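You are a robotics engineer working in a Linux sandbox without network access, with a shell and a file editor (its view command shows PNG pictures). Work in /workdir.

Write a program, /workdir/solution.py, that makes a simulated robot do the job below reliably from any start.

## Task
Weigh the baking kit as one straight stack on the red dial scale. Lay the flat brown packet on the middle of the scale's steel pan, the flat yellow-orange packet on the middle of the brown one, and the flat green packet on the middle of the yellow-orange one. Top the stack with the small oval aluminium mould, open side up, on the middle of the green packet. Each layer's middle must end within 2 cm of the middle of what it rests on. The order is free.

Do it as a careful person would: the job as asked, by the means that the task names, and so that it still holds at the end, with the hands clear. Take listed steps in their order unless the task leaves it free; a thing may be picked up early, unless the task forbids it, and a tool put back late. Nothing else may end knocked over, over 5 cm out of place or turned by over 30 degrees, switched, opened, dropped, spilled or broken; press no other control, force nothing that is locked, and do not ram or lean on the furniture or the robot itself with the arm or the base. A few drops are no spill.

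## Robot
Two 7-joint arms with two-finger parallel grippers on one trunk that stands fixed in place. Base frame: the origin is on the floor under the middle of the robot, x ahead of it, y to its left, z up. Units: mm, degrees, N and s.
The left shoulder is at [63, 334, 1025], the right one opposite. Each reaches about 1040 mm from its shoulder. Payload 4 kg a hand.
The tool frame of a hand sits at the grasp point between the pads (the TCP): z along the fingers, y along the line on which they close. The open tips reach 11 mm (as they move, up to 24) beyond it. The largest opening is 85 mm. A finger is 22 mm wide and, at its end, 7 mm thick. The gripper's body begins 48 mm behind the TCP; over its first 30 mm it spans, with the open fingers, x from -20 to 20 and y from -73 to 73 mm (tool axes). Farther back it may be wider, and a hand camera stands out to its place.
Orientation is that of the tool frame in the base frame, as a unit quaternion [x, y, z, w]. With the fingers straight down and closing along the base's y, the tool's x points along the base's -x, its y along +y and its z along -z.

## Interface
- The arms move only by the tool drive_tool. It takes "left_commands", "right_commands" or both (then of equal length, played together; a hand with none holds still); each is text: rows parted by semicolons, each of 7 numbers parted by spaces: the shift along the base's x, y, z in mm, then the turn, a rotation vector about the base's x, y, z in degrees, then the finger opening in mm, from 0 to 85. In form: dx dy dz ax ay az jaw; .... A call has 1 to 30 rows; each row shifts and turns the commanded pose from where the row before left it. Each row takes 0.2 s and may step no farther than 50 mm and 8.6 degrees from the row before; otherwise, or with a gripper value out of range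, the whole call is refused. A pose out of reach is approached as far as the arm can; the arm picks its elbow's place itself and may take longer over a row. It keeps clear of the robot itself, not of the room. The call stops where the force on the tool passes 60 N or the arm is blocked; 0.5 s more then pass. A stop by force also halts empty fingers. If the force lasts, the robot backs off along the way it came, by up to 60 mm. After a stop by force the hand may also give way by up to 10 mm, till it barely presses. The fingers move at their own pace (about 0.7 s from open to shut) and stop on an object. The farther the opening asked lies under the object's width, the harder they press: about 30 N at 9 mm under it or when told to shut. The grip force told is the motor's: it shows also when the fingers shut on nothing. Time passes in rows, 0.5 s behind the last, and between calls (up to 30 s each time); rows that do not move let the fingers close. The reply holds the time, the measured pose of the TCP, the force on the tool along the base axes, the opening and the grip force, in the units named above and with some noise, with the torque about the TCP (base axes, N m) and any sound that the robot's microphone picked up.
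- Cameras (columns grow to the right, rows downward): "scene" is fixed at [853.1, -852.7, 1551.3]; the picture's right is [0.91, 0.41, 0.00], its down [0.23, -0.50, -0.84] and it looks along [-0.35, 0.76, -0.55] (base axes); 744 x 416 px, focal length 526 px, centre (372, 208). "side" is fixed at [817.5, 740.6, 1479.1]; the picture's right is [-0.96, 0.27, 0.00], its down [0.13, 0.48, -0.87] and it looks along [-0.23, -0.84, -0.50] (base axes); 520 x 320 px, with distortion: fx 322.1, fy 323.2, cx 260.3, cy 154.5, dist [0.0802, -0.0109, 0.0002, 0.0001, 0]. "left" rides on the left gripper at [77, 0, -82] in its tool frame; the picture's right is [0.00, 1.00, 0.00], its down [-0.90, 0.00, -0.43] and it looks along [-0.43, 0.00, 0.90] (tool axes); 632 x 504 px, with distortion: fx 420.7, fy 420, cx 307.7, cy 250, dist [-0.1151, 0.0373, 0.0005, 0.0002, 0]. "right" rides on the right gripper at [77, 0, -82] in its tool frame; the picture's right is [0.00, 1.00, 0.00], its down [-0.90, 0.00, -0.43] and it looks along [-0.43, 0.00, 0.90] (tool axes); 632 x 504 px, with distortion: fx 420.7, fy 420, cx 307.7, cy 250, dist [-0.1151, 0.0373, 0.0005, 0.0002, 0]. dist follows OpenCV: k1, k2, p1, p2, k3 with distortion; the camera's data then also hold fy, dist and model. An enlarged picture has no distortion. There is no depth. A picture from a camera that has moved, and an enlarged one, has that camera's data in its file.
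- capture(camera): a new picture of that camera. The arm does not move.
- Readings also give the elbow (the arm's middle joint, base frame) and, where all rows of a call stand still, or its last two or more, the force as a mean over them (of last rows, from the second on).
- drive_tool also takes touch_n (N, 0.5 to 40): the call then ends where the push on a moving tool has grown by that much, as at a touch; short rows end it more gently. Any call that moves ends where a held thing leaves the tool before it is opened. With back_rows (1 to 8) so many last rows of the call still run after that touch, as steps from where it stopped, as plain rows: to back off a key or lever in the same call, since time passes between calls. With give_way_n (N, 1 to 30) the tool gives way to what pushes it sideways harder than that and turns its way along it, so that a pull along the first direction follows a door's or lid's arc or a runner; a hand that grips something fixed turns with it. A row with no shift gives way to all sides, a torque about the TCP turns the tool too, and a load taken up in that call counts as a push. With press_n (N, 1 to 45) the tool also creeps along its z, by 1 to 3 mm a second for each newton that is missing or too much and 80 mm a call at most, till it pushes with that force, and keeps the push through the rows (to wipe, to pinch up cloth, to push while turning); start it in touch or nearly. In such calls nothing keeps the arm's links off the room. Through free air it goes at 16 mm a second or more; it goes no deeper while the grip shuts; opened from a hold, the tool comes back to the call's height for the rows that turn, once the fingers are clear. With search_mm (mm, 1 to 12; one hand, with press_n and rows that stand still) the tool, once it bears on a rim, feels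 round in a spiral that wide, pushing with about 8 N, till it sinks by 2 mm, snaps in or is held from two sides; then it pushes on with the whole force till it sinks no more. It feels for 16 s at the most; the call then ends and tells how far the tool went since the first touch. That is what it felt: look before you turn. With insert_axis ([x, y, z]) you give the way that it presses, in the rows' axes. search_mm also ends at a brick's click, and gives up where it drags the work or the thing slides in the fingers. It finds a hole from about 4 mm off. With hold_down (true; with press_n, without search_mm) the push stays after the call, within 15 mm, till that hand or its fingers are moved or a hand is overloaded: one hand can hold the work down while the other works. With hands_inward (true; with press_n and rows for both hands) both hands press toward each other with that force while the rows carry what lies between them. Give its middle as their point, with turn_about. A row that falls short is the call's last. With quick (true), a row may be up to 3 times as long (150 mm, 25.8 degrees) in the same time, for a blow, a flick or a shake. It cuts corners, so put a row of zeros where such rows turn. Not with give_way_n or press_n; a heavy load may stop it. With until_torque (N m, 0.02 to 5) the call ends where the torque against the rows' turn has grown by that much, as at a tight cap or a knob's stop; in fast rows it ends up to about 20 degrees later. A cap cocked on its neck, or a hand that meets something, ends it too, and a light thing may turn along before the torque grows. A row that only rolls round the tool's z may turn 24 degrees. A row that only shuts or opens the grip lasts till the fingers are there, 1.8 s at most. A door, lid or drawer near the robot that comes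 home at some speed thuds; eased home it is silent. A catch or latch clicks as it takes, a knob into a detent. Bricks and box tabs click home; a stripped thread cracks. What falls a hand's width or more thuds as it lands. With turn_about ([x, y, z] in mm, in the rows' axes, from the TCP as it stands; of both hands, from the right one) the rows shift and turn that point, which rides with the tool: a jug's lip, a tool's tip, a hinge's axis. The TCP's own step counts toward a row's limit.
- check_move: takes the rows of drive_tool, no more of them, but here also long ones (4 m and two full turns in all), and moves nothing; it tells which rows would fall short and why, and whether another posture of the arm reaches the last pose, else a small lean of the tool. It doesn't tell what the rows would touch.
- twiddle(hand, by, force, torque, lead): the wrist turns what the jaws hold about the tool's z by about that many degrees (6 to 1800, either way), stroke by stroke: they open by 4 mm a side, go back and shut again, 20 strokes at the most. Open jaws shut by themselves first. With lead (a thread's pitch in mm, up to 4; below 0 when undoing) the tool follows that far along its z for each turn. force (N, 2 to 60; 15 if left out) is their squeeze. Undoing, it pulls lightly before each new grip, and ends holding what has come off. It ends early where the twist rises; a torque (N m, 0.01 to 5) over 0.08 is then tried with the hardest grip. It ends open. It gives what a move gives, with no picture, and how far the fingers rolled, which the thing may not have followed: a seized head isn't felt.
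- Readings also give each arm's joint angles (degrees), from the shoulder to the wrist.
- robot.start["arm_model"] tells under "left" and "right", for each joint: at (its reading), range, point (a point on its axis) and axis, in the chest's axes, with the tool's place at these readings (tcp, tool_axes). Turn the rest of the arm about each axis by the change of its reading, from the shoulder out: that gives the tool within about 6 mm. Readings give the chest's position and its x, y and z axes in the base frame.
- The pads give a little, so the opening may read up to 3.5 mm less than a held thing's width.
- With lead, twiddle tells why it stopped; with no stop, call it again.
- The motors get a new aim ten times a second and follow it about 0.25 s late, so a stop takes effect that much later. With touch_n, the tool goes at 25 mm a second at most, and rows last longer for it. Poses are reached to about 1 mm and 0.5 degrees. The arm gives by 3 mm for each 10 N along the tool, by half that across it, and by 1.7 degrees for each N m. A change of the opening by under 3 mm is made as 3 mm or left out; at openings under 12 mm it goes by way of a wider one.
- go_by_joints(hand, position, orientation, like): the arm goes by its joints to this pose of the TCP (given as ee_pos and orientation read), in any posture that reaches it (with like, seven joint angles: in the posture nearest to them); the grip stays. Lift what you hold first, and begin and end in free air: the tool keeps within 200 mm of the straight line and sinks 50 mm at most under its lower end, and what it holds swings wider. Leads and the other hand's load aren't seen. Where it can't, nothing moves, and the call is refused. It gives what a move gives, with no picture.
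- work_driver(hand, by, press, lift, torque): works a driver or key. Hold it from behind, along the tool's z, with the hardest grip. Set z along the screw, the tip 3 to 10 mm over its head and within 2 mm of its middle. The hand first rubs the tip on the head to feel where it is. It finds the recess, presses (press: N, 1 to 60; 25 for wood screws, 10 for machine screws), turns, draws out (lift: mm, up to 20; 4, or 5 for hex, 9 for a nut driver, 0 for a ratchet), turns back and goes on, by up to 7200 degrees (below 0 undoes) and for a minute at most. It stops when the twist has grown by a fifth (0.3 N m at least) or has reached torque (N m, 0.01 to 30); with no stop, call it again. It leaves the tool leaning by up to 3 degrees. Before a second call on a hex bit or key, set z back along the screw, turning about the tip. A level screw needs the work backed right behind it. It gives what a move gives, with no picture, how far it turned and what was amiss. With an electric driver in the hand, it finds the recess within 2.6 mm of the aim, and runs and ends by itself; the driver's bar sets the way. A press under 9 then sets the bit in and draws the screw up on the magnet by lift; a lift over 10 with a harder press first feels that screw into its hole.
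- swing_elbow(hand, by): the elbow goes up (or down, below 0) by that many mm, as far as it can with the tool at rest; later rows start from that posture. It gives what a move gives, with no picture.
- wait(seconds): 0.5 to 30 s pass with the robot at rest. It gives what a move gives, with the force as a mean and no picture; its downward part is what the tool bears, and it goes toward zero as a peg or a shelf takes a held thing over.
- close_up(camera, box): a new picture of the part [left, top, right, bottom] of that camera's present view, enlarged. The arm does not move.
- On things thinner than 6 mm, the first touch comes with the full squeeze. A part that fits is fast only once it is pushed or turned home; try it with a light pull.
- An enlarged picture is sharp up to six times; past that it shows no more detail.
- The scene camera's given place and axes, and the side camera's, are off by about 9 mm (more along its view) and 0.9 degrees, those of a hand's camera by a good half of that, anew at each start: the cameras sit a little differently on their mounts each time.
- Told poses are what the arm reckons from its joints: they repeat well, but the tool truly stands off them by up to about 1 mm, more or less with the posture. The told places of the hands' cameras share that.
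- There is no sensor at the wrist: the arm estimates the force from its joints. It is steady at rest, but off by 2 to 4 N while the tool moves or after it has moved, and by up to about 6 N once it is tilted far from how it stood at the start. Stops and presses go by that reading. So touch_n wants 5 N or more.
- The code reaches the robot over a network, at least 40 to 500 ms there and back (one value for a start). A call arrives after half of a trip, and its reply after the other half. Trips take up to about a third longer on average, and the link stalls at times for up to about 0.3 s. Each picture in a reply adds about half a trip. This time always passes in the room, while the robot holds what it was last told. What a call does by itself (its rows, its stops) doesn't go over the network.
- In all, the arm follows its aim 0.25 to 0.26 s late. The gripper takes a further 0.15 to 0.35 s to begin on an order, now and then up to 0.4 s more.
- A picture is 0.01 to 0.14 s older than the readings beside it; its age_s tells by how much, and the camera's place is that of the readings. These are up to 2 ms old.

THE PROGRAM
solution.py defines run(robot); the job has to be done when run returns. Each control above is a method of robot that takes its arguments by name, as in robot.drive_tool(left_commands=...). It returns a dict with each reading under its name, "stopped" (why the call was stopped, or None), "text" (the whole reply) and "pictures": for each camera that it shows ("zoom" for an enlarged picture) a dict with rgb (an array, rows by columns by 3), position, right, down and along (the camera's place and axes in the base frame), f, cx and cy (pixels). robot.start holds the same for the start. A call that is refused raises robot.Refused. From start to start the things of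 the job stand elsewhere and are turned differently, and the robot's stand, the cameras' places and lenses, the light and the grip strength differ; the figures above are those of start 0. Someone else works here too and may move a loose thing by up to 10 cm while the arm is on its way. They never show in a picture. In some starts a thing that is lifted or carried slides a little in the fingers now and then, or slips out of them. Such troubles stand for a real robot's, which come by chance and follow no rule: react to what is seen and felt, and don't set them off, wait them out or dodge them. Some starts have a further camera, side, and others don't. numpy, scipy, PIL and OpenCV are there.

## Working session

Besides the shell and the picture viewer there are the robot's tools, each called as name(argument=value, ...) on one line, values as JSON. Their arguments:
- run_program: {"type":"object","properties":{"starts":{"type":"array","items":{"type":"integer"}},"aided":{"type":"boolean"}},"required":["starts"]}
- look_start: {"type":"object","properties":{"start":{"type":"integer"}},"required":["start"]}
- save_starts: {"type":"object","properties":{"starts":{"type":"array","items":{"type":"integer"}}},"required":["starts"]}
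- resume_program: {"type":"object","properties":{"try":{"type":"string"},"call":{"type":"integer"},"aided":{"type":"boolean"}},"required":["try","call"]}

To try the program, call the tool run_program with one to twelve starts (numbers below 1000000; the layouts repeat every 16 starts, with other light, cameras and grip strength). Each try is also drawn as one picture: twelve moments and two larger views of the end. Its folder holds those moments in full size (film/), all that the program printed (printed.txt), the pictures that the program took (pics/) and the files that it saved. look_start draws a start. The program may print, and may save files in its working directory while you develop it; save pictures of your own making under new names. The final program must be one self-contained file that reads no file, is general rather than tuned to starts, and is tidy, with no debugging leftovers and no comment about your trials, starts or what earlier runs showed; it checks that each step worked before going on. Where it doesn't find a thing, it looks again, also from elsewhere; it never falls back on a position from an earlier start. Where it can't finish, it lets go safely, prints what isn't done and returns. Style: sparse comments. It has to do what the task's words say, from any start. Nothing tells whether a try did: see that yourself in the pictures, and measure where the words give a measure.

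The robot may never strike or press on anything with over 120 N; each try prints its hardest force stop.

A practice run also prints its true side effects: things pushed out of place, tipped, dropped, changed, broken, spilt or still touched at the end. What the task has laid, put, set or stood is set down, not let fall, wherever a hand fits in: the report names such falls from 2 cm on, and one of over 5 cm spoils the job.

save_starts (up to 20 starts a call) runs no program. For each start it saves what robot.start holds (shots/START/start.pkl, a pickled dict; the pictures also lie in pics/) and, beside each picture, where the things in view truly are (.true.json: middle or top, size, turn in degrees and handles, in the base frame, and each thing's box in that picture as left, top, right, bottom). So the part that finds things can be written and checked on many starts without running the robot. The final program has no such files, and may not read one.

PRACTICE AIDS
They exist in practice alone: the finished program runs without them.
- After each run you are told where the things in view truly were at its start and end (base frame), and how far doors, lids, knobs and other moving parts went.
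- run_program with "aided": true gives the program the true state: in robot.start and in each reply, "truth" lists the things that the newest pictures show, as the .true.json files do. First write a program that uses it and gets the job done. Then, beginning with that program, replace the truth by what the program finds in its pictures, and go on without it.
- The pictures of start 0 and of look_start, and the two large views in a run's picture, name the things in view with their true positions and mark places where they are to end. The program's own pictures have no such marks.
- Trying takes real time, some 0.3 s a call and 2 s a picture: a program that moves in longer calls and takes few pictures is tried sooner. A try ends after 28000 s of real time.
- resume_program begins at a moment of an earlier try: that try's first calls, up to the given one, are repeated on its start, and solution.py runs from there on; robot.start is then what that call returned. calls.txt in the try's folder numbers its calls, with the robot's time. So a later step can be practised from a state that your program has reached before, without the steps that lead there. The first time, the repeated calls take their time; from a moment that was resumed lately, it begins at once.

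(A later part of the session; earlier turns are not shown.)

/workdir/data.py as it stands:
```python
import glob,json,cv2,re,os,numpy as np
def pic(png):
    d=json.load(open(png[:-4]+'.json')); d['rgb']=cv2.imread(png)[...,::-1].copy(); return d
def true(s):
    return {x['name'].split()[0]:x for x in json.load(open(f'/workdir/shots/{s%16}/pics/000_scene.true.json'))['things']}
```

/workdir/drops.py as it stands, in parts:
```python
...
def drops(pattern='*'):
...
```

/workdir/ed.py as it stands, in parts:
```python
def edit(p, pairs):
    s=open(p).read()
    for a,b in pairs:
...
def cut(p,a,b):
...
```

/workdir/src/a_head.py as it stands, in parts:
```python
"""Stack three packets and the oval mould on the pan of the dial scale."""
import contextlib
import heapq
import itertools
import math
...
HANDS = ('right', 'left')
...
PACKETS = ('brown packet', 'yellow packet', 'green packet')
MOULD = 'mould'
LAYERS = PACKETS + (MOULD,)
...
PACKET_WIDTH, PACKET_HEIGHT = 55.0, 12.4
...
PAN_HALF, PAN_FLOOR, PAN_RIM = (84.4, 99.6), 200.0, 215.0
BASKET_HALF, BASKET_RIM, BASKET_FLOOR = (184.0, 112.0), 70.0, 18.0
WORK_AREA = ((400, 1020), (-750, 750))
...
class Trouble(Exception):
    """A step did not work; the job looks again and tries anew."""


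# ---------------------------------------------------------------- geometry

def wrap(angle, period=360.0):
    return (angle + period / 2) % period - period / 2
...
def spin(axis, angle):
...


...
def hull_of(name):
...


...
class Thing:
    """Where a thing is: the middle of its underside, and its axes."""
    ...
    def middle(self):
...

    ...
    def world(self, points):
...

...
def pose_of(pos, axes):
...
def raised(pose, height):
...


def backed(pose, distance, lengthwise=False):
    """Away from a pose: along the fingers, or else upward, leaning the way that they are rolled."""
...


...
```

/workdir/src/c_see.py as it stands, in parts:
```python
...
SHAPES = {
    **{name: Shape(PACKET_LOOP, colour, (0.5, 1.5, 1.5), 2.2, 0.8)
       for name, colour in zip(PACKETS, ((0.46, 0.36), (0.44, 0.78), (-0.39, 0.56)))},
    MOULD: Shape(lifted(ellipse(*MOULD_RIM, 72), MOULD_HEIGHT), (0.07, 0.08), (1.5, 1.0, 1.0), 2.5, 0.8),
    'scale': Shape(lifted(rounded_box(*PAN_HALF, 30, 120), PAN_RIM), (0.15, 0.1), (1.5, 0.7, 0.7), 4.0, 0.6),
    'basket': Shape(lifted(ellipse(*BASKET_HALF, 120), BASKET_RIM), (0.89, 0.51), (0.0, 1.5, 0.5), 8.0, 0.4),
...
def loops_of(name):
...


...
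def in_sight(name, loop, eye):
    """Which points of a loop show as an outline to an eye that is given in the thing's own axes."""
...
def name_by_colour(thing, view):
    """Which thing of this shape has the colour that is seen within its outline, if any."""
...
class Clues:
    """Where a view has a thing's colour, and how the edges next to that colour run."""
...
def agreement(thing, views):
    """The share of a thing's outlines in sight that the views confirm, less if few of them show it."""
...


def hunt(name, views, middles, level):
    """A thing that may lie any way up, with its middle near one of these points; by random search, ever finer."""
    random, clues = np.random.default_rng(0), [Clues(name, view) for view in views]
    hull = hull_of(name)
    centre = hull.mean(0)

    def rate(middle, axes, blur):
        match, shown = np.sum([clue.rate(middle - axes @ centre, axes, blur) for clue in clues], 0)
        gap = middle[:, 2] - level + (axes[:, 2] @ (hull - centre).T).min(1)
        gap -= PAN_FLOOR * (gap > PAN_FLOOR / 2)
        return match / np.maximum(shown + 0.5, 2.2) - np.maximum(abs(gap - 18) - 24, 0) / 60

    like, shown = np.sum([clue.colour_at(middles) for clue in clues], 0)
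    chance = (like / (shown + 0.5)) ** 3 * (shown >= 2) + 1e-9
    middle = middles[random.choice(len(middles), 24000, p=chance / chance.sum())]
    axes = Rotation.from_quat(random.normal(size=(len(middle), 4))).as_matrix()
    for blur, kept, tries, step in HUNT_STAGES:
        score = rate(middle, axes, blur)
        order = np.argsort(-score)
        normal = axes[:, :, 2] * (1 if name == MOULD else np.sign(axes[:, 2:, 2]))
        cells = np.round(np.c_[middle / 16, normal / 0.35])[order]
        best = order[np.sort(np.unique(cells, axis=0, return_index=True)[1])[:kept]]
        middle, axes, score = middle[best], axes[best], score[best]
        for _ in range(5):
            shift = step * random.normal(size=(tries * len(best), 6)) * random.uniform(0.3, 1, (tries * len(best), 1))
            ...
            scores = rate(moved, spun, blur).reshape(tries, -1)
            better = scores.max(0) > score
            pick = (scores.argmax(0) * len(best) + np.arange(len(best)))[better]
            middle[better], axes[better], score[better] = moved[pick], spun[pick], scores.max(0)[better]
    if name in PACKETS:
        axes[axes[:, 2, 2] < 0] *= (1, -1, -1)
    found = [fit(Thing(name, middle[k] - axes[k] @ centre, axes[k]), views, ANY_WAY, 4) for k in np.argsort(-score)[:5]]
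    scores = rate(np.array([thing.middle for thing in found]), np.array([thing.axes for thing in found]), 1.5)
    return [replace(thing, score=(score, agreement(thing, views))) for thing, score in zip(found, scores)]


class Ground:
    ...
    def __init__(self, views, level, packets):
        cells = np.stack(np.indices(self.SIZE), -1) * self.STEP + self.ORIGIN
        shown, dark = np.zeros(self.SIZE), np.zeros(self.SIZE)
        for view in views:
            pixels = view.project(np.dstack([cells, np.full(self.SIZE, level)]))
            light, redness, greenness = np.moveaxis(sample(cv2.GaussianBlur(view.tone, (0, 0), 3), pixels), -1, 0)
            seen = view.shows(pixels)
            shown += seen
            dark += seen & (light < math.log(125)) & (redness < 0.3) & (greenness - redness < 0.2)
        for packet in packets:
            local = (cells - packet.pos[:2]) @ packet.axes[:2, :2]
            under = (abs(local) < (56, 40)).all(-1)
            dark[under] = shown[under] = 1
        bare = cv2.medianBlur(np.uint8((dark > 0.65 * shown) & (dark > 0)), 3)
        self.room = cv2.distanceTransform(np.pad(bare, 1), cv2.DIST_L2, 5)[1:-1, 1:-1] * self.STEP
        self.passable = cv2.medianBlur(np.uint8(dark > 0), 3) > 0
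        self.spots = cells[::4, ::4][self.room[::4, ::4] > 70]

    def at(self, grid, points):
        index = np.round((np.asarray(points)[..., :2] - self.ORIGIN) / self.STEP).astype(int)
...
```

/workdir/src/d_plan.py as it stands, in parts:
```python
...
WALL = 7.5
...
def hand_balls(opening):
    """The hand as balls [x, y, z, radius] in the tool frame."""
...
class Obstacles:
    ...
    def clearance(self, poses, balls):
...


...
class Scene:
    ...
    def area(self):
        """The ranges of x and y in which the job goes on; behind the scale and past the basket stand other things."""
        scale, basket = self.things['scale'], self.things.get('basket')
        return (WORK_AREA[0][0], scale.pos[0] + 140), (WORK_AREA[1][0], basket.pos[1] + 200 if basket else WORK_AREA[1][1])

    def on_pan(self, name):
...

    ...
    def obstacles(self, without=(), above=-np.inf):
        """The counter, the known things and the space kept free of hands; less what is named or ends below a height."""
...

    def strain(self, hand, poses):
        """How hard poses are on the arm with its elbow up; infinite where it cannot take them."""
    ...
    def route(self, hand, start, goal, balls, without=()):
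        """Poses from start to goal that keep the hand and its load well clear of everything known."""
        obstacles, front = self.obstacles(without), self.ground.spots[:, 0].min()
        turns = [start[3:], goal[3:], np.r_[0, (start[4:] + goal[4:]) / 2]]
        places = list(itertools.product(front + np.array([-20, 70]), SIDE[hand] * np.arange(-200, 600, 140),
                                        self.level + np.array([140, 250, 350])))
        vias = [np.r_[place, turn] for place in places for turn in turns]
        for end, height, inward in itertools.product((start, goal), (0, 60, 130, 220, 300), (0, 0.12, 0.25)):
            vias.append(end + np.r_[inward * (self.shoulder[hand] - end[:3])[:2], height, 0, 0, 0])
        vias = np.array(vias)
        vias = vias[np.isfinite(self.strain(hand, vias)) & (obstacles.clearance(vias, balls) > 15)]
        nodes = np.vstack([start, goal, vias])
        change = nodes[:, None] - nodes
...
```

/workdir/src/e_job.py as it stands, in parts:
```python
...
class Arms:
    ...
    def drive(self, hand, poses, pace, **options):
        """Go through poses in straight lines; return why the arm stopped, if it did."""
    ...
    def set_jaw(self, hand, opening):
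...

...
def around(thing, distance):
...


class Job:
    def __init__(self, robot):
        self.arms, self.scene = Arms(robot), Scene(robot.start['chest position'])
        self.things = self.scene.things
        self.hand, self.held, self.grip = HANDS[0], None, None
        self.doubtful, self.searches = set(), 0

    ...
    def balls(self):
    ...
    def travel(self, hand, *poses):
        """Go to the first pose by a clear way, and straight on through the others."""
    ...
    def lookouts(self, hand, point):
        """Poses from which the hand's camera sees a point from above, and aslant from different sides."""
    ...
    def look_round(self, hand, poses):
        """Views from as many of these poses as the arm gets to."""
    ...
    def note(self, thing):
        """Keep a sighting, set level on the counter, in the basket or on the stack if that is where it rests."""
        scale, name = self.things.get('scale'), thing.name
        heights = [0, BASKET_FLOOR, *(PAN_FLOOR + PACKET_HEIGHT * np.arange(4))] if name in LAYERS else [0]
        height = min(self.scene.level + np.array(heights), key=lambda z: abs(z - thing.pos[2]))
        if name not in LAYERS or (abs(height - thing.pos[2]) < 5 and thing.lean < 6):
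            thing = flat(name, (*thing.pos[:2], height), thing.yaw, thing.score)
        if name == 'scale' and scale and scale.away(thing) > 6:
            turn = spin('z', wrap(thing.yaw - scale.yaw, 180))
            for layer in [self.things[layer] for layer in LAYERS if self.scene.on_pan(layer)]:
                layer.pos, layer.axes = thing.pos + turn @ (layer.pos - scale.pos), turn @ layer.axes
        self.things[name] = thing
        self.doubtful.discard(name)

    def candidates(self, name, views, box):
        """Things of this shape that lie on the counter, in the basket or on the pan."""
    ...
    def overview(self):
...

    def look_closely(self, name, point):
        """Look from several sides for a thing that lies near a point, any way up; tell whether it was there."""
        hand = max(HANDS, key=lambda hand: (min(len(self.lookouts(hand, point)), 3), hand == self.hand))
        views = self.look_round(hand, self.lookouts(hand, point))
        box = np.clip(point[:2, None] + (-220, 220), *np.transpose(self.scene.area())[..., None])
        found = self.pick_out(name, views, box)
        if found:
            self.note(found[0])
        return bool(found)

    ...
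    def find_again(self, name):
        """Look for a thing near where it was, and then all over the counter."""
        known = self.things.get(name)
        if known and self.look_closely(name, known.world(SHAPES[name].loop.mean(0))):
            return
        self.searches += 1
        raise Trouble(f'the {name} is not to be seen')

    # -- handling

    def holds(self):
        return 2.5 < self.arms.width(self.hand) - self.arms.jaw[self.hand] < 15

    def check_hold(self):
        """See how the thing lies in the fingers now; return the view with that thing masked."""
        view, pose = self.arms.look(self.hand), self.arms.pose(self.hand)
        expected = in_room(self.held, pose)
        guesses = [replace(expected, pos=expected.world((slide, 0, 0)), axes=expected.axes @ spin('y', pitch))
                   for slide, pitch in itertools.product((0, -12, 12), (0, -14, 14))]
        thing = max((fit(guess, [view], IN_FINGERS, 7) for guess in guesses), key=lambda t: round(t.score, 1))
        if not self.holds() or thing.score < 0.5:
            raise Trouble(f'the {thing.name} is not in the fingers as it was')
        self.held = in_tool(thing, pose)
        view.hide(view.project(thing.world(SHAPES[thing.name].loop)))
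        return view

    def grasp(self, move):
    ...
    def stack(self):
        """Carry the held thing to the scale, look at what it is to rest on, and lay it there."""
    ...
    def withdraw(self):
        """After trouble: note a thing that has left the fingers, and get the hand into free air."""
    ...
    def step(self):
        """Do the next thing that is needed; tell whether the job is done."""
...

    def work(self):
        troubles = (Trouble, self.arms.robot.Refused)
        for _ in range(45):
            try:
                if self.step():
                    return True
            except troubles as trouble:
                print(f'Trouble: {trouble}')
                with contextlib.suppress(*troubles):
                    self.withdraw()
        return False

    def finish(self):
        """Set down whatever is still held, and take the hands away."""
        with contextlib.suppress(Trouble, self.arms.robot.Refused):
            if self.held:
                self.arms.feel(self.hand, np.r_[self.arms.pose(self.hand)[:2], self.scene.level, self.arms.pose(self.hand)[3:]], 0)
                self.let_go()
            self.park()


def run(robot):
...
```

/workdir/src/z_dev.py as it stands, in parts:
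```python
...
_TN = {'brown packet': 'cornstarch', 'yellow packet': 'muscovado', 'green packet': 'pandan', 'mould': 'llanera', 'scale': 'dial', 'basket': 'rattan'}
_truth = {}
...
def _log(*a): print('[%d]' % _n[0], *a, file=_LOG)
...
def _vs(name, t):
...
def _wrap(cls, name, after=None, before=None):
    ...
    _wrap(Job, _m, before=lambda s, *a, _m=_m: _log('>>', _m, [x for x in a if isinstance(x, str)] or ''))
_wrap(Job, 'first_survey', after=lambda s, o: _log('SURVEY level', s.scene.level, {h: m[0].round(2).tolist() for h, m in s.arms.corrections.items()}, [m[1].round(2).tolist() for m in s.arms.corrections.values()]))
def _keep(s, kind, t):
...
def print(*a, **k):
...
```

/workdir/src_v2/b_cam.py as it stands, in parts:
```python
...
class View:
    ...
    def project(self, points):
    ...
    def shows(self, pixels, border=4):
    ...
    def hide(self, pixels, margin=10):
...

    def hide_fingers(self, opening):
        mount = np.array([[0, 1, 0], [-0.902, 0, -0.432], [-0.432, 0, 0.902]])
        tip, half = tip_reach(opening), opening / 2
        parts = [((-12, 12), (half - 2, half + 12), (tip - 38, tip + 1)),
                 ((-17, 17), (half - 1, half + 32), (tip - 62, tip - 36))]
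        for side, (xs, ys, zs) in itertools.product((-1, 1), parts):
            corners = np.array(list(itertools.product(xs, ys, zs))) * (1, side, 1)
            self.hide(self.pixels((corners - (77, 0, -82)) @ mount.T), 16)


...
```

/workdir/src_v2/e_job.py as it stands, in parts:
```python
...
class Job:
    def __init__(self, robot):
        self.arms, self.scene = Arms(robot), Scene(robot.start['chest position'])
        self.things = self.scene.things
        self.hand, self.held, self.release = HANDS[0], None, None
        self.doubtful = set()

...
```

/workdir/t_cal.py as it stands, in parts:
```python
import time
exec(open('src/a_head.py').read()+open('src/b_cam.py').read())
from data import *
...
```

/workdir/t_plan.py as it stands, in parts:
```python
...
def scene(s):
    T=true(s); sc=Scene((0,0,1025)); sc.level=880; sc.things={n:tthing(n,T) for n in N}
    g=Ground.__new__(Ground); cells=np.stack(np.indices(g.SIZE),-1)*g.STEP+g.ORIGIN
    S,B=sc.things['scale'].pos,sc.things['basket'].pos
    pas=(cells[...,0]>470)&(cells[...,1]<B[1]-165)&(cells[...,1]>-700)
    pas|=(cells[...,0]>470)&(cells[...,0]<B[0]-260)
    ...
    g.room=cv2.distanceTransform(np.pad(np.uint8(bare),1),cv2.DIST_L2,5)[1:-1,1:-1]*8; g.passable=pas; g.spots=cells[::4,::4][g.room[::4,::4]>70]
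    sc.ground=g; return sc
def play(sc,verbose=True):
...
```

```bash
cd /workdir && python3 - <<'E'
from ed import *
edit('src/a_head.py',[("import contextlib\n","import contextlib\nimport copy\n"),
('''    """A step did not work; the job looks again and tries anew."""
''','''    """A step did not work; the job looks again and tries anew."""


class Lost(Exception):
    """A thing is nowhere to be seen; the job cannot go on."""
''')])
edit('src/b_cam.py',[
("    def hide_fingers(self, opening):",'''    def without(self, thing):
        """This view less what lies within a thing's outline."""
        view = copy.copy(self)
        view.hidden = self.hidden.copy()
        view.hide(self.project(thing.world(SHAPES[thing.name].loop)))
        return view

    def hide_fingers(self, opening):'''),
])
p='src/c_see.py'
edit(p,[
(cut(p,"def hunt(","    like, shown = np.sum("),'''def hunt(name, views, box, floor):
    """Guesses at a thing that lies any way up on or near a floor, by random search; a score over 1 is a find."""
    random, clues, hull = np.random.default_rng(0), [Clues(name, view) for view in views], hull_of(name)
    centre = hull.mean(0)

    def rate(middle, axes, blur):
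        match, shown = np.sum([clue.rate(middle - axes @ centre, axes, blur) for clue in clues], 0)
        gap = middle[:, 2] - floor + (axes[:, 2] @ (hull - centre).T).min(1)
        return match / np.maximum(shown + 0.5, 2.2) - np.maximum(abs(gap - 18) - 24, 0) / 60

    middles = np.stack(np.meshgrid(*(np.arange(*span, 8.0) for span in (*box, (floor + 4, floor + 80)))), -1).reshape(-1, 3)
'''),
("    chance = (like / (shown + 0.5)) ** 3 * (shown >= 2) + 1e-9\n","""    chance = (like / (shown + 0.5)) ** 3 * (shown >= 2)
    if chance.max() < 0.01:
        return []
"""),
("    return [replace(thing, score=(score, agreement(thing, views))) for thing, score in zip(found, scores)]\n",
"""    return [replace(thing, score=(score + agreement(thing, views)) / (1.55 if name == MOULD else 1.3))
            for thing, score in zip(found, scores)
            if name == MOULD or any(name_by_colour(thing, view) == name for view in views)]
"""),
("        self.spots = cells[::4, ::4][self.room[::4, ::4] > 70]\n","        self.spots = cells[::4, ::4][self.room[::4, ::4] > 70]\n        self.front = cells[self.room > 50][:, 0].min() - 50\n"),
])
p='src/d_plan.py'
edit(p,[
("obstacles, front = self.obstacles(without), self.ground.spots[:, 0].min()","obstacles = self.obstacles(without)"),
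("front + np.array([-20, 70])","self.ground.front + np.array([55, 145])"),
("""        scale, basket = self.things['scale'], self.things.get('basket')
        return (WORK_AREA[0][0], scale.pos[0] + 140), (WORK_AREA[1][0], basket.pos[1] + 200 if basket else WORK_AREA[1][1])
""","""        (near, _), (right, left) = WORK_AREA
        near = self.ground.front if self.ground else near
        left = self.things['basket'].pos[1] + 200 if 'basket' in self.things else left
        return (near, self.things['scale'].pos[0] + 140), (right, left)

    def floors(self, thing):
        \"\"\"The heights at which a thing can lie level where it is.\"\"\"
        basket = self.things.get('basket')
        if thing.name not in LAYERS:
            return [self.level]
        if basket and np.linalg.norm(((thing.pos - basket.pos) @ basket.axes)[:2] / BASKET_HALF) < 1:
            return [self.level + BASKET_FLOOR]
        return self.level + np.r_[0, PACKET_HEIGHT, PAN_FLOOR + PACKET_HEIGHT * np.arange(4)]
"""),
])
p='src/e_job.py'
edit(p,[
("""        heights = [0, BASKET_FLOOR, *(PAN_FLOOR + PACKET_HEIGHT * np.arange(4))] if name in LAYERS else [0]
        height = min(self.scene.level + np.array(heights), key=lambda z: abs(z - thing.pos[2]))
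""","""        height = min(self.scene.floors(thing), key=lambda z: abs(z - thing.pos[2]))
"""),
("self.doubtful, self.searches = set(), 0","self.doubtful = set()"),
(cut(p,"    def look_closely(","    # -- handling"),'''    def look_closely(self, point):
        """Views of a point from several sides; the other hand helps if the first gets to few of them."""
        views = []
        for hand in sorted(HANDS, key=lambda hand: (len(self.lookouts(hand, point)) < 3, hand != self.hand)):
            if len(views) < 3:
                views += self.look_round(hand, self.lookouts(hand, point))
        return views

    def guesses(self, name, views):
        """Where a thing may be by these views, the likeliest first; a score over 1 is a find."""
        scene, scale = self.scene, self.things['scale']
        if len(views) < 2:
            return []
        if name == 'scale':
            return [replace(thing, score=2) for thing in self.candidates(name, views, WORK_AREA)]
        found = hunt(name, views, around(scale, 100), scene.level + PAN_FLOOR)
        found += hunt(name, [view.without(scale) for view in views], scene.area(), scene.level)
        return sorted(found, key=lambda thing: -thing.score)

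    def find_again(self, name):
        """Look for a thing near where it was, then where the views hint at it, and all over the counter."""
        scale, known = self.things['scale'], self.things.get(name)
        corners = [scale.pos + offset for offset in ((-190, 0, 0), (0, 0, PAN_RIM), (-20, 220, 0), (-20, -220, 0))]
        hints, visited = [known.world(SHAPES[name].loop.mean(0))] if known else [], []
        for attempt in range(7):
            if attempt == (2 if known else 0):
                hints = [thing.middle for thing in self.guesses(name, self.overview())]
            point = next((p for p in hints + corners if all(math.dist(p, other) > 90 for other in visited)), None)
            if point is None:
                break
            visited.append(point)
            found = self.guesses(name, self.look_closely(point))
            if found and found[0].score > 1 and (found[0].lean < 6 or math.dist(found[0].middle, point) < 150):
                return self.note(found[0])
            hints = [thing.middle for thing in found[:1] if thing.score > 0.7] + hints
        raise Lost(f'the {name} is not to be seen')

'''),
("""        view.hide(view.project(thing.world(SHAPES[thing.name].loop)))
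        return view
""","""        return view.without(thing)
"""),
(cut(p,"    def work(","    def finish("),'''    def work(self):
        """Step on until the job is done, or until trouble keeps coming; tell whether it is done."""
        troubles, in_a_row = (Trouble, self.arms.robot.Refused), 0
        for _ in range(60):
            try:
                if self.step():
                    return True
                in_a_row = 0
            except Lost as lost:
                print(f'Giving up: {lost}')
                break
            except troubles as trouble:
                print(f'Trouble: {trouble}')
                in_a_row += 1
                with contextlib.suppress(*troubles):
                    self.withdraw()
                if in_a_row > 5:
                    break
        return False

'''),
])
edit('src/z_dev.py',[("_wrap(Job, 'first_survey'","_wrap(Job, 'guesses', after=lambda s, o, n, v: _log('GUESS', len(v), 'views', [_vs(n, t) for t in o[:1]], np.round([t.score for t in o[:8]], 2).tolist()))\n_wrap(Job, 'first_survey'"),
("_log('SURVEY level', s.scene.level,","_log('SURVEY level', s.scene.level, 'front', s.scene.ground.front,")])
edit('t_plan.py',[("    sc.ground=g;","    g.front=470; sc.ground=g;")])
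E
cat > src/y_drop.py <<'E'

# ======== dev: let things fall at awkward spots now and then, and let the job recover
import random as _random
_rng = _random.Random(); _left = {}
def _risky(job, name, rng):
    sc = job.scene; S = sc.things['scale'].pos; L = sc.level; U = rng.uniform
    kind = rng.choice(KINDS[name == MOULD]); axes = np.eye(3)
    top = max([L + PAN_RIM] + [t.pos[2] + 12 for n, t in sc.things.items() if n in PACKETS and n != name and sc.on_pan(n)])
    if kind == 'rim': p = (S[0] - 85 + U(-20, 25), S[1] + U(-30, 30), top + U(15, 30))
    elif kind == 'stack': p = (S[0] + U(-60, -15), S[1] + U(-15, 15), top + U(15, 30))
    elif kind == 'front':
        p = (S[0] - 75 - U(22, 40) - (15 if name == MOULD else 0), S[1] + U(-40, 40), L + U(45, 100)); axes = spin('x', rng.choice((-1, 1)) * U(45, 66))
    elif kind == 'tilt':
        p = (U(580, 660), S[1] + U(-150, 200), L + (U(36, 46) if name in PACKETS else U(60, 110)))
        axes = spin('x', rng.choice((-1, 1)) * U(55, 68)) if name in PACKETS else spin('x', rng.choice((-1, 1)) * U(60, 80))
    else:
        B = sc.things['basket']; a = math.radians(U(-160, -60)); d = U(-45, 25)
        p = B.world(((190 + d) * math.cos(a), (116 + d) * math.sin(a), 82 + U(20, 70)))
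    return kind, np.array(p), axes
KINDS = (['rim', 'rim', 'stack', 'front', 'front', 'tilt'], ['rim', 'stack', 'front', 'basket', 'basket', 'basket', 'tilt'])
def _drop(job, rng):
    name = job.held.name
    for _ in range(80):
        kind, p, axes = _risky(job, name, rng)
        for yaw in (rng.uniform(-25, 25), 45, -45, 90, -90)[3 if kind == 'front' else 0:]:
            t = Thing(name, p, spin('z', yaw) @ axes); R = t.axes @ job.held.axes.T
            pose = pose_of(t.pos - R @ job.held.pos, R)
            if (job.scene.strain(job.hand, np.array([pose, raised(pose, 50)])) < 15).all() and job.scene.obstacles([name]).clearance(pose[None], np.vstack([job.balls(), hand_balls(74 if name in PACKETS else 36)])) > 3: break
        else: continue
        job.travel(job.hand, pose)
        _log('DROP', name, kind, p)
        job.arms.set_jaw(job.hand, 74 if name in PACKETS else 36)
        job.arms.drive(job.hand, [backed(pose, 45, True)], 10)
        job.arms.jaw[job.hand] = 49 if name in PACKETS else 0
        raise Trouble('dropped')
def _inject(name):
    f = getattr(Job, name)
    def g(self, *a):
        if not _left:
            _rng.seed(int(abs(self.arms.corrections['left'][0][0]) * 1e6))
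            _left.update({n: int(_rng.random() < 0.5) for n in PACKETS}); _left[MOULD] = 2
        if _left[self.held.name] and self.grip['width'] in (WALL, PACKET_WIDTH) and (a or name == 'stack'):
            _left[self.held.name] -= 1; _drop(self, _rng)
        return f(self, *a)
    setattr(Job, name, g)
_inject('stack'); _inject('put_aside')
_drops = []; _closely = Job.look_closely; _guesses = Job.guesses; _caps = []
_wrap(Arms, 'look', after=lambda s, o, h: setattr(o, 'cap', (_cap[0], h)))
def _g(s, o, n, v):
    if n in LAYERS:
        _drops.append(dict(name=n, at=s.things[n].pos, caps=[x.cap for x in v], things={k: (t.pos.copy(), t.axes.copy()) for k, t in s.things.items()}, level=s.scene.level, truth=_truth.get(_TN[n]), corr=s.arms.corrections))
        _pickle.dump(_drops, open('drops.pkl', 'wb'))
_wrap(Job, 'guesses', after=_g)
E
cat > mk.sh <<'E'
#!/bin/sh
cd /workdir
case "$1" in
final) cat src/[a-e]_*.py > solution.py;;
drop) cat src/[a-e]_*.py src/z_dev.py src/y_drop.py > solution.py;;
*) cat src/[a-e]_*.py src/z_dev.py > solution.py;;
esac
python3 -m py_compile solution.py
E
cat > t_hunt.py <<'E'
from drops import *
def cases(pattern):
    for r in drops(pattern):
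        if r['truth'] and r['truth']['centre'][2]>800:
            V=r['views']()
            if r['run'].startswith('013'): V=[v for v in V if v.shows(v.project(np.array([r['truth']['centre']],float)))[0]][-5:]
            yield r['run'],r['name'],V,r['truth'],r['things'],r['level']
def draw(v,t,col=(0,255,255)):
    im=v.rgb[...,::-1].copy()
    for L in loops_of(t.name):
        ok=in_sight(t.name,L,(v.pos-t.pos)@t.axes)
        for p in v.project(t.world(L))[ok]: cv2.circle(im,tuple(int(x) for x in p),1,col,-1)
    return im
def guesses(name,V,things,level):
    S=things['scale']
    return sorted(hunt(name,V,[(v-100,v+100) for v in S.pos[:2]],level+200)+hunt(name,[v.without(S) for v in V],((470,950),(-750,things['basket'].pos[1]+200)),level),key=lambda h:-h.score)
def one(c):
    run,name,V,T,things,level=c
    t0=time.time(); H=guesses(name,V,things,level); t1=time.time()
    isgood=lambda h:np.linalg.norm(h.middle-T['centre'])<6 and min(abs(h.lean-T['tilt']),abs(180-h.lean-T['tilt']) if name in PACKETS else 99)<8
    good=[h for h in H if isgood(h)]; bad=[h for h in H if not isgood(h) and np.linalg.norm(h.middle-T['centre'])<70]; A=[h for h in H if np.linalg.norm(h.middle-T['centre'])>=70]
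    f=lambda L:'%.2f'%max(h.score for h in L) if L else ' -  '
    return ' '.join(map(str,(run[4:],name[:3],len(V),'tilt %3d'%T['tilt'],'z %4d'%T['centre'][2],'OK ' if H and isgood(H[0]) else 'BAD','good',f(good),'bad',f(bad),'else',f(A),H and H[0].middle-T['centre'],H and 'lean %.1f'%H[0].lean,'%.1fs'%(t1-t0))))
if __name__=='__main__':
  import multiprocessing as mp
  cv2.setNumThreads(1)
  C=[c for c in cases(sys.argv[1]) if len(sys.argv)<3 or eval(sys.argv[2],dict(name=c[1],T=c[3],run=c[0]))]
  def job(i): return one(C[i])
  with mp.get_context('fork').Pool(2) as P:
    for l in P.imap(job,range(len(C))): print(l)
E
export OMP_NUM_THREADS=1 OPENBLAS_NUM_THREADS=1; python3 t_hunt.py '01[35]*'; ./mk.sh drop
```

```text
start48 bro 5 tilt   0 z  886 OK  good 1.87 bad  -   else 0.70 [ 0.9  0.5 -1.7] lean 0.3 7.0s
start48 yel 3 tilt  97 z  915 OK  good 0.73 bad  -   else  -   [0.5 0.6 0.8] lean 83.5 2.6s
start48 gre 5 tilt   0 z  886 OK  good 1.83 bad  -   else  -   [ 0.2  0.7 -1.3] lean 1.9 3.8s
start48 mou 5 tilt   0 z  916 OK  good 1.28 bad  -   else  -   [-1.1  1.3  0.6] lean 1.0 8.7s
start49 mou 5 tilt  61 z  920 OK  good 1.18 bad 0.78 else 0.80 [-2.4  0.1 -2.8] lean 60.8 16.1s
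start50 mou 5 tilt   0 z  916 OK  good 1.31 bad  -   else  -   [-0.6  0.2  0.3] lean 1.0 8.3s
start53 mou 5 tilt   0 z  898 OK  good 1.27 bad  -   else 0.61 [-0.7  0.4 -3.4] lean 0.8 16.0s
start57 bro 5 tilt  11 z  896 OK  good 1.89 bad  -   else  -   [1.2 0.3 0.9] lean 11.2 3.8s
start57 yel 5 tilt  14 z  897 OK  good 1.51 bad  -   else  -   [ 1.8 -0.2  0.7] lean 13.8 3.6s
start59 gre 5 tilt   0 z  886 OK  good 1.86 bad  -   else  -   [-0.7 -0.5 -2. ] lean 0.8 3.6s
start59 mou 5 tilt   0 z  910 OK  good 1.29 bad  -   else  -   [-0.3 -0.6  2.1] lean 2.2 8.0s
start62 bro 5 tilt  14 z 1098 OK  good 1.63 bad  -   else  -   [0.1 0.9 1. ] lean 13.8 6.7s
start62 yel 5 tilt  13 z 1096 OK  good 1.44 bad 0.86 else  -   [0.4 0.7 1.3] lean 13.2 3.6s
start62 gre 5 tilt   4 z 1103 OK  good 1.52 bad 0.86 else 0.88 [1.3 1.3 1.4] lean 3.8 7.0s
start62 mou 5 tilt   5 z 1130 OK  good 1.14 bad  -   else 0.89 [0.6 0.9 0.5] lean 4.5 17.0s
start63 mou 5 tilt   0 z  916 BAD good 1.12 bad 1.14 else  -   [-0.6 -0.5  6.2] lean 3.3 8.3s
start64 mou 4 tilt   0 z  916 OK  good 1.31 bad  -   else  -   [-0.4 -0.9  0.9] lean 0.5 6.6s
start64 mou 4 tilt   0 z  898 OK  good 1.28 bad  -   else  -   [-0.6  0.2  0.5] lean 1.0 6.7s
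start64 mou 4 tilt  75 z  931 OK  good 1.17 bad 0.86 else  -   [-0.7  0.9 -0.7] lean 74.5 6.9s
start73 mou 3 tilt   0 z  910 OK  good 1.18 bad 0.88 else  -   [ 0.1 -1.5 -0.9] lean 0.8 5.0s
start73 mou 2 tilt  75 z  931 BAD good  -   bad 0.71 else 0.72 [-149.7   53.1   -3.4] lean 95.0 3.3s
```

run_program(starts=[65,66,69], aided=true)

```text
start 65: the program ran to its end; ended at 473 s after 240 calls; force stops 0; side effects: none; picture: runs/016_start65/film.png
truly, at the start (base frame, mm): cornstarch packet middle [628.0, -191.0, 886.0], turned 0.0 degrees; dial scale pan top [810.0, -200.0, 1080.0], turned -90.0 degrees; muscovado packet middle [542.0, -146.0, 886.0], turned 0.0 degrees; pandan packet middle [740.0, 70.0, 886.0], turned 0.0 degrees; llanera mould middle [740.0, 374.0, 916.0], turned 0.0 degrees
truly, at the end (base frame, mm): cornstarch packet middle [809.0, -199.0, 1086.0], turned -90.0 degrees; dial scale pan top [810.0, -200.0, 1079.0], turned -90.0 degrees; muscovado packet middle [810.0, -198.0, 1098.0], turned -90.0 degrees; pandan packet middle [807.0, -199.0, 1110.0], turned -90.0 degrees; llanera mould middle [806.0, -198.0, 1135.0], turned -1.0 degrees; rattan basket middle [740.0, 374.0, 933.0], turned -6.0 degrees; scale pan middle [810.0, -200.0, 1079.0], slid to 1.2 (shut -3.0, open 24.0); turf mat middle [750.0, 624.0, 886.0], turned 0.0 degrees; dial scale middle [808.0, -200.0, 962.0], turned -90.0 degrees
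truly, parts that move: scale pan slides from -3 (shut) to 24 (open) mm: -0 at the start, -0 to 4.4 on the way, 1.2 at the end
Trouble: dropped
Trouble: dropped
Trouble: dropped
Done: the packets and the mould are stacked on the scale.

start 66: the program ran to its end; ended at 510 s after 266 calls; force stops 0; side effects: none; picture: runs/016_start66/film.png
truly, at the start (base frame, mm): cornstarch packet middle [662.0, -149.0, 886.0], turned 0.0 degrees; dial scale pan top [810.0, -250.0, 1080.0], turned -90.0 degrees; muscovado packet middle [504.0, -124.0, 886.0], turned 0.0 degrees; pandan packet middle [539.0, 96.0, 886.0], turned 0.0 degrees; llanera mould middle [740.0, 357.0, 916.0], turned 0.0 degrees
truly, at the end (base frame, mm): cornstarch packet middle [811.0, -251.0, 1086.0], turned 91.0 degrees; dial scale pan top [810.0, -250.0, 1079.0], turned -90.0 degrees; muscovado packet middle [811.0, -251.0, 1098.0], turned -89.0 degrees; pandan packet middle [811.0, -241.0, 1110.0], turned -89.0 degrees; llanera mould middle [810.0, -242.0, 1135.0], turned 1.0 degrees; scale pan middle [810.0, -250.0, 1079.0], slid to 1.2 (shut -3.0, open 24.0); rattan basket middle [740.0, 357.0, 933.0], turned -6.0 degrees; wooden kitchen sign middle [896.0, 642.0, 1083.0], turned -10.0 degrees; turf mat middle [750.0, 607.0, 886.0], turned 0.0 degrees; dial scale middle [807.0, -250.0, 962.0], turned -90.0 degrees; ribbed canister middle [675.0, 837.0, 1004.0], turned 0.0 degrees
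truly, parts that move: scale pan slides from -3 (shut) to 24 (open) mm: -0 at the start, -0 to 4.5 on the way, 1.2 at the end
Trouble: the fingers did not land on the brown packet
Trouble: dropped
Trouble: dropped
Trouble: dropped
Done: the packets and the mould are stacked on the scale.

start 69: the program ran to its end; ended at 306 s after 191 calls; force stops 0; side effects: none; picture: runs/016_start69/film.png
truly, at the start (base frame, mm): cornstarch packet middle [644.0, -299.0, 886.0], turned 0.0 degrees; dial scale pan top [810.0, -300.0, 1080.0], turned -90.0 degrees; muscovado packet middle [519.0, -343.0, 886.0], turned 0.0 degrees; pandan packet middle [686.0, -96.0, 886.0], turned 0.0 degrees; llanera mould middle [771.0, 180.0, 916.0], turned 0.0 degrees
truly, at the end (base frame, mm): cornstarch packet middle [812.0, -300.0, 1086.0], turned 90.0 degrees; dial scale pan top [810.0, -300.0, 1079.0], turned -90.0 degrees; muscovado packet middle [814.0, -300.0, 1098.0], turned 90.0 degrees; pandan packet middle [816.0, -304.0, 1110.0], turned -91.0 degrees; llanera mould middle [814.0, -305.0, 1135.0], turned 0.0 degrees; scale pan middle [810.0, -300.0, 1079.0], slid to 1.2 (shut -3.0, open 24.0); ribbed canister middle [706.0, 660.0, 1004.0], turned 0.0 degrees; ribbed canister middle [811.0, 660.0, 1004.0], turned 0.0 degrees; dial scale middle [808.0, -300.0, 962.0], turned -90.0 degrees; wooden kitchen sign middle [927.0, 465.0, 1083.0], turned -10.0 degrees; turf mat middle [781.0, 430.0, 886.0], turned 0.0 degrees
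truly, parts that move: scale pan slides from -3 (shut) to 24 (open) mm: -0 at the start, -0 to 4.7 on the way, 1.2 at the end
Trouble: dropped
Trouble: dropped
Done: the packets and the mould are stacked on the scale.
```

```bash
cd /workdir; for d in runs/016*; do echo $d; grep -h "DROP\|GUESS\|TROUBLE\|PLAN.*\(right [rl]\|shift\)\|SURVEY" $d/log.txt | cut -c1-190; done
```

```text
runs/016_start65
[27] SURVEY level 880.7286539234127 front 440.0 {'right': [8.1, -5.1, 2.58, -0.33, 0.1, 0.16], 'left': [-6.18, -1.59, 3.48, -0.1, -0.01, -0.48]} [[0.99, 0.93, 0.84], [0.85, 0.83, 0.77]]
[65] DROP yellow packet front [ 701.5 -206.3  967.6]
[67] TROUBLE dropped
[85] GUESS 4 views ['yellow packet [ 689.1 -204.6  881.7] yaw 132.1 lean 0.7 s1.59 ERR [ 1.1 -0.6  1.7] yaw 0.1 truetilt 0'] [1.59, 1.59, 1.58, 1.57, 1.56]
[138] PLAN ('mould', True) shift left c88 [739.7 415.  934.1  -1.4  20.  -13.7] 36.0 7.5 (array([762. ,  28. , 879.8]), 0.0)
[151] DROP mould basket [ 804.8  272.4 1009.7]
[153] TROUBLE dropped
[168] GUESS 4 views ['mould [807.4 318.5 896.5] yaw -164.7 lean 1.1 s1.23 ERR [-0.9 -0.3 -1. ] yaw 0.3 truetilt 0'] [1.23, 1.23, 1.23, 1.23, 1.23]
[168] PLAN ('mould', True) shift left c83 [791.7 357.4 934.1  15.3  28.  -13.7] 36.0 7.5 (array([826. ,  92. , 879.8]), 0.0)
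[181] DROP mould front [ 691.6 -219.4  979.1]
[183] TROUBLE dropped
[198] GUESS 4 views ['mould [ 687.1 -250.9  879.1] yaw -91.0 lean 1.7 s1.16 ERR [-1.  -0.4 -0.4] yaw -1.0 truetilt 0'] [1.16, 1.16, 1.04, 0.97, 0.91, 0.42, 0.39, 0.38]
[235] GUESS 4 views ['mould [ 806.3 -198.9 1117. ] yaw -0.2 lean 0.9 s1.18 ERR [ 0.6 -1.   0.5] yaw 0.8 truetilt 0'] [1.18, 1.18, 1.18, 1.18, 1.18, 0.9, 0.85, 0.74]
runs/016_start66
[27] SURVEY level 877.6441947044832 front 456.0 {'right': [-1.01, 2.21, -1.36, -0.02, -0.3, 0.93], 'left': [-0.48, -3.04, -2.7, 0.17, 0.05, -0.17]} [[0.91, 0.86, 0.81], [0.81, 0.84, 0.85]]
[33] TROUBLE the fingers did not land on the brown packet
[47] GUESS 4 views ['brown packet [720.6 -86.  879.2] yaw 87.0 lean 0.6 s1.55 ERR [-2.3  0.1 -0.8] yaw -0.0 truetilt 0'] [1.55, 1.55, 1.54, 1.54, 1.53]
[69] DROP brown packet front [ 700.8 -241.1  961.5]
[71] TROUBLE dropped
[86] GUESS 4 views ['brown packet [ 690.9 -251.2  880.1] yaw -87.3 lean 0.8 s1.57 ERR [-2.   0.8  0.1] yaw 0.7 truetilt 0'] [1.57, 1.57, 1.56, 1.56, 1.56]
[162] PLAN ('mould', True) shift left c83 [731.7 316.1 932.9  -1.3  35.   13.7] 36.0 7.5 (array([794., -36., 879.]), -45.00000000000001)
[175] DROP mould basket [731.4 244.5 998.2]
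[177] TROUBLE dropped
[192] GUESS 4 views ['mould [736.5 193.6 889.2] yaw 29.4 lean 15.4 s1.28 ERR [-0.7  0.7 -1.9] yaw 0.4 truetilt 16'] [1.28, 1.27, 1.27, 1.27, 1.27]
[207] DROP mould basket [ 658.5  254.2 1003.4]
[209] TROUBLE dropped
[224] GUESS 4 views ['mould [671.9 194.7 889.9] yaw -125.2 lean 13.7 s1.26 ERR [-1.3 -0.7 -1.1] yaw 0.8 truetilt 14'] [1.26, 1.26, 1.25, 1.25, 1.19]
[261] GUESS 4 views ['mould [ 808.8 -241.9 1114.5] yaw 1.6 lean 0.1 s1.23 ERR [-1.2  0.1 -2. ] yaw 0.6 truetilt 0'] [1.23, 1.23, 1.23, 1.22, 1.02, 0.97, 0.95, 0.9]
runs/016_start69
[27] SURVEY level 882.0683844706127 front 464.0 {'right': [1.34, 0.57, 2.06, 0.24, 0.75, 0.47], 'left': [5.63, 3.43, -2.04, -0.23, 0.24, -0.16]} [[0.95, 1.07, 1.11], [0.9, 0.93, 0.97]]
[101] PLAN ('mould', True) shift left c84 [766.6 222.3 933.3  -0.8  28.  -13.7] 36.0 7.5 (array([762., -68., 879.]), 0.0)
[116] DROP mould tilt [ 641.1 -165.1  979.8]
[118] TROUBLE dropped
[133] GUESS 4 views ['mould [ 676.7 -187.8  879.9] yaw -38.7 lean 0.5 s1.25 ERR [-1.4  0.3  0.4] yaw -0.7 truetilt 0'] [1.25, 1.25, 1.25, 1.25, 1.25]
[146] DROP mould stack [ 763.8 -308.2 1136.1]
[148] TROUBLE dropped
[163] GUESS 4 views ['mould [ 690.5 -365.1  882. ] yaw -102.0 lean 1.1 s1.18 ERR [-1.7 -0.8  2.5] yaw -1.0 truetilt 0'] [1.18, 1.18, 1.17, 1.17, 1.17, 0.7, 0.68, 0.63]
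```

```bash
cd /workdir && grep -n "green\|yellow" runs/016_start66/log.txt | sed -n 8,60p | cut -c1-170 | grep -v RELOC; grep "^\[2[12][0-9]\]" runs/016_start65/log.txt | grep -v "drive\|ROUTE" | cut -c1-170
```

```text
166:[135] HELD yellow packet [ 809.4 -249.5 1116.6] yaw 0.9 lean 1.4 s0.86 ERR [-1.8  1.5 -3.4] yaw -0.1 truetilt 2 local [-12.9  -0.1  23.1]
168:[137] HELD yellow packet [ 809.7 -248.9 1105.8] yaw 1.0 lean 1.0 s0.86 ERR [-2.2  1.1 -4.2] yaw 0.0 truetilt 4 local [-12.5  -0.6  23.3]
171:[138] NOTE yellow packet [ 809.2 -249.8 1085.4] yaw 1.2 lean 0.0 s1.00 ERR [ -2.8   0.2 -24.6] yaw 0.2 truetilt 4
174:[141] NOTE yellow packet [ 809.7 -250.7 1088.9] yaw 1.8 lean 0.0 s1.00 ERR [-1.3  0.3 -4.1] yaw -0.2 truetilt 0
176:[141] PLAN ('green packet', True) stack right c1 [539.4  89.6 902.8  89.9  42.   -0. ] 74.0 55.0 None
179:[144] NOTE green packet [537.9  95.7 877.2] yaw -89.6 lean 0.2 s1.00 ERR [-1.1 -0.3 -2.8] yaw 0.4 truetilt 0
187:[150] HELD green packet [538.1  95.1 933.2] yaw 90.8 lean 0.6 s0.86 ERR [-1.  -0.9 -1.8] yaw -0.2 truetilt 0 local [-11.4   0.1  22.3]
191:[153] HELD green packet [ 674.1 -254.7 1182.8] yaw 2.0 lean 0.3 s0.86 ERR [-0.9  0.3 -2.2] yaw -0.0 truetilt 1 local [-11.7  -0.3  22.8]
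194:[153] NOTE yellow packet [ 810.  -251.  1090.4] yaw 1.7 lean 0.3 s1.00 ERR [-1.   0.  -2.6] yaw -0.3 truetilt 0
198:[156] HELD green packet [ 809.1 -249.5 1129.5] yaw 1.4 lean 0.5 s0.86 ERR [-0.9  0.5 -2.5] yaw 0.4 truetilt 1 local [-11.2  -0.1  22.9]
200:[158] HELD green packet [ 809.2 -250.  1118.4] yaw 1.9 lean 0.2 s0.86 ERR [-1.8  1.  -2.6] yaw -0.1 truetilt 0 local [-11.5  -0.2  22.5]
203:[159] NOTE green packet [ 809.  -250.3 1099.2] yaw 2.0 lean 0.0 s1.00 ERR [ -2.    0.7 -21.8] yaw -0.0 truetilt 0
206:[162] NOTE green packet [ 809.2 -250.5 1101.8] yaw 2.0 lean 0.1 s1.00 ERR [-0.8  0.5 -3.2] yaw 0.0 truetilt 0
302:[238] NOTE green packet [ 809.1 -250.1 1102.6] yaw 2.0 lean 0.5 s1.00 ERR [-0.8  0.9 -2.4] yaw 0.0 truetilt 0
[212] HELD mould [ 686.8 -134.9 1196.4] yaw 1.4 lean 3.0 s0.95 ERR [ 3.8 -2.7  1.9] yaw 2.4 truetilt 6 local [-18.6 -30.3  42.8]
[212] NOTE scale [ 810.6 -201.3  880.2] yaw -0.0 lean 0.0 s0.90
[212] RELOC scale True
[212] NOTE green packet [ 810.9 -201.  1103.7] yaw 0.3 lean 0.6 s1.00 ERR [ 2.  -2.  -1.3] yaw 0.3 truetilt 0
[212] RELOC green packet True
[215] HELD mould [ 812.5 -201.5 1142.3] yaw -0.5 lean 2.9 s0.97 ERR [ 3.6 -2.6  0.8] yaw 1.5 truetilt 5 local [-18.2 -30.3  43.8]
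[217] HELD mould [ 811.  -200.4 1132. ] yaw -0.4 lean 0.9 s0.95 ERR [ 2.8 -2.5  1.5] yaw 1.6 truetilt 2 local [-17.6 -29.7  43.9]
[218] FEEL -2.49518262346233
[218] NOTE mould [ 810.4 -201.2 1114.4] yaw -0.0 lean 0.0 s1.00 ERR [  2.4  -3.2 -16.1] yaw 2.0 truetilt 2
[222] RELOC mould False
[222] >> find_again ['mould']
[222] >> look_closely 
```

```bash
cd /workdir && grep "^\[2\(3[0-9]\|4[0-9]\)\]" runs/016_start66/log.txt | grep -v "ROUTE" | cut -c1-200; python3 - <<'E'
from looks import *
ims=[]
for run,n in (('016_start66',(4,3,2)),('016_start65',(4,3))):
    P=sorted((f for f in glob.glob(f'runs/{run}/pics/*.png')),key=lambda f:int(f.split('/')[-1].split('_')[0]))
    ims+=[cv2.imread(P[-k-3]) for k in n]
cv2.imwrite('v/a.png',cv2.resize(np.vstack([np.hstack(ims[:3]),np.hstack(ims[3:]+[ims[0]*0])]),None,fx=.7,fy=.7,interpolation=cv2.INTER_AREA))
E
```

```text
[230]    drive r [685.2 110.2 946.3  59.1  54.7  20.8] w 36.0 0.0 F [1.3, -0.7, -1.5] q [-4, 62, -52, 73, -10, 23, 44] t 444.2   
[231]    drive r [692.1 127.8 934.1  60.   53.7  21.2] w 36.0 0.0 F [-0.3, -1.3, -2.3] q [-1, 64, -50, 68, -9, 26, 44] t 445.5   
[232]    drive r [699.3 154.8 914.3  59.3  53.6  21.2] w 36.0 0.0 F [1.7, -0.7, -1.3] q [3, 66, -49, 65, -9, 24, 43] t 448.8 {'touch_n': 5.5}  
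[232] FEEL None
[233]    drive r [698.8 156.  916.5  59.5  54.   21.6] w 7.2 36.5 F [1.4, -0.5, 1.7] q [2, 66, -49, 65, -9, 25, 43] t 450.4   
[234]    drive r [699.4 155.2 968.   59.4  53.9  21.3] w 7.2 36.6 F [1.7, -2.0, -2.6] q [3, 62, -48, 62, -10, 29, 39] t 452.7   
[235] HELD mould [669.9 192.8 940.8] yaw 59.8 lean 15.8 s0.98 ERR [-2.4  0.8 -3.4] yaw -1.2 truetilt 15 local [-23.3 -31.6  38.5]
[235] >> stack 
[237]    drive r [ 669.1 -215.7 1232.2   -3.2   39.2   13.6] w 7.2 36.6 F [1.9, 0.5, -3.1] q [4, 14, -7, 70, 0, 55, -19] t 458.5   
[238] HELD mould [ 677.7 -174.4 1196.5] yaw 3.8 lean 1.4 s0.98 ERR [-0.8  0.7 -4. ] yaw -0.2 truetilt 1 local [-23.3 -32.2  38.5]
[238] NOTE scale [ 807.9 -248.7  878.3] yaw 0.2 lean 0.0 s0.84
[238] RELOC scale True
[238] NOTE green packet [ 809.1 -250.1 1102.6] yaw 2.0 lean 0.5 s1.00 ERR [-0.8  0.9 -2.4] yaw 0.0 truetilt 0
[238] RELOC green packet True
[240]    drive r [ 797.9 -290.3 1177.6   -4.5   41.    14. ] w 7.2 36.3 F [-0.5, -0.4, -2.2] q [-3, 31, -5, 55, -5, 51, -9] t 462.7   
[241] HELD mould [ 808.7 -249.3 1141.7] yaw 2.4 lean 0.2 s0.98 ERR [-0.3  1.7 -3.8] yaw 0.4 truetilt 1 local [-23.7 -31.8  38.8]
[242]    drive r [ 797.9 -290.6 1165.9   -5.2   40.3   14. ] w 7.2 36.5 F [2.6, -0.2, -1.0] q [-3, 32, -5, 57, -5, 50, -9] t 465.0   
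[243] HELD mould [ 808.6 -249.8 1130.9] yaw 1.9 lean 0.2 s0.98 ERR [-1.3  1.3 -3.6] yaw 0.9 truetilt 0 local [-23.2 -31.9  38.1]
[244]    drive r [ 797.5 -291.  1144.6   -5.3   40.6   14.3] w 7.2 36.7 F [1.6, -0.3, 1.9] q [-3, 31, -6, 61, -6, 46, -9] t 469.3 {'touch_n': 5.5} stopped in row 12 (right hand): the force on the tool
[244] FEEL -6.487682099361464
[244] NOTE mould [ 808.5 -250.1 1109.7] yaw 1.7 lean 0.0 s1.00 ERR [ -1.5   0.9 -24.8] yaw 0.7 truetilt 0
[245]    drive r [ 797.4 -290.5 1142.    -5.1   40.8   13.9] w 36.0 0.2 F [1.4, -0.9, -1.3] q [-3, 31, -5, 62, -5, 45, -9] t 470.9   
[246]    drive r [ 796.7 -304.6 1197.9   -5.3   40.4   14.3] w 36.0 0.1 F [1.4, -0.5, -1.4] q [-4, 32, -5, 51, -6, 56, -8] t 473.2   
[247]    drive r [ 796.6 -304.4 1197.9   -5.1   40.5   14.4] w 73.9 0.1 F [1.3, -0.4, -1.5] q [-4, 32, -5, 51, -6, 56, -8] t 475.6   
[248] RELOC mould False
[248] >> find_again ['mould']
[248] >> look_closely 
```

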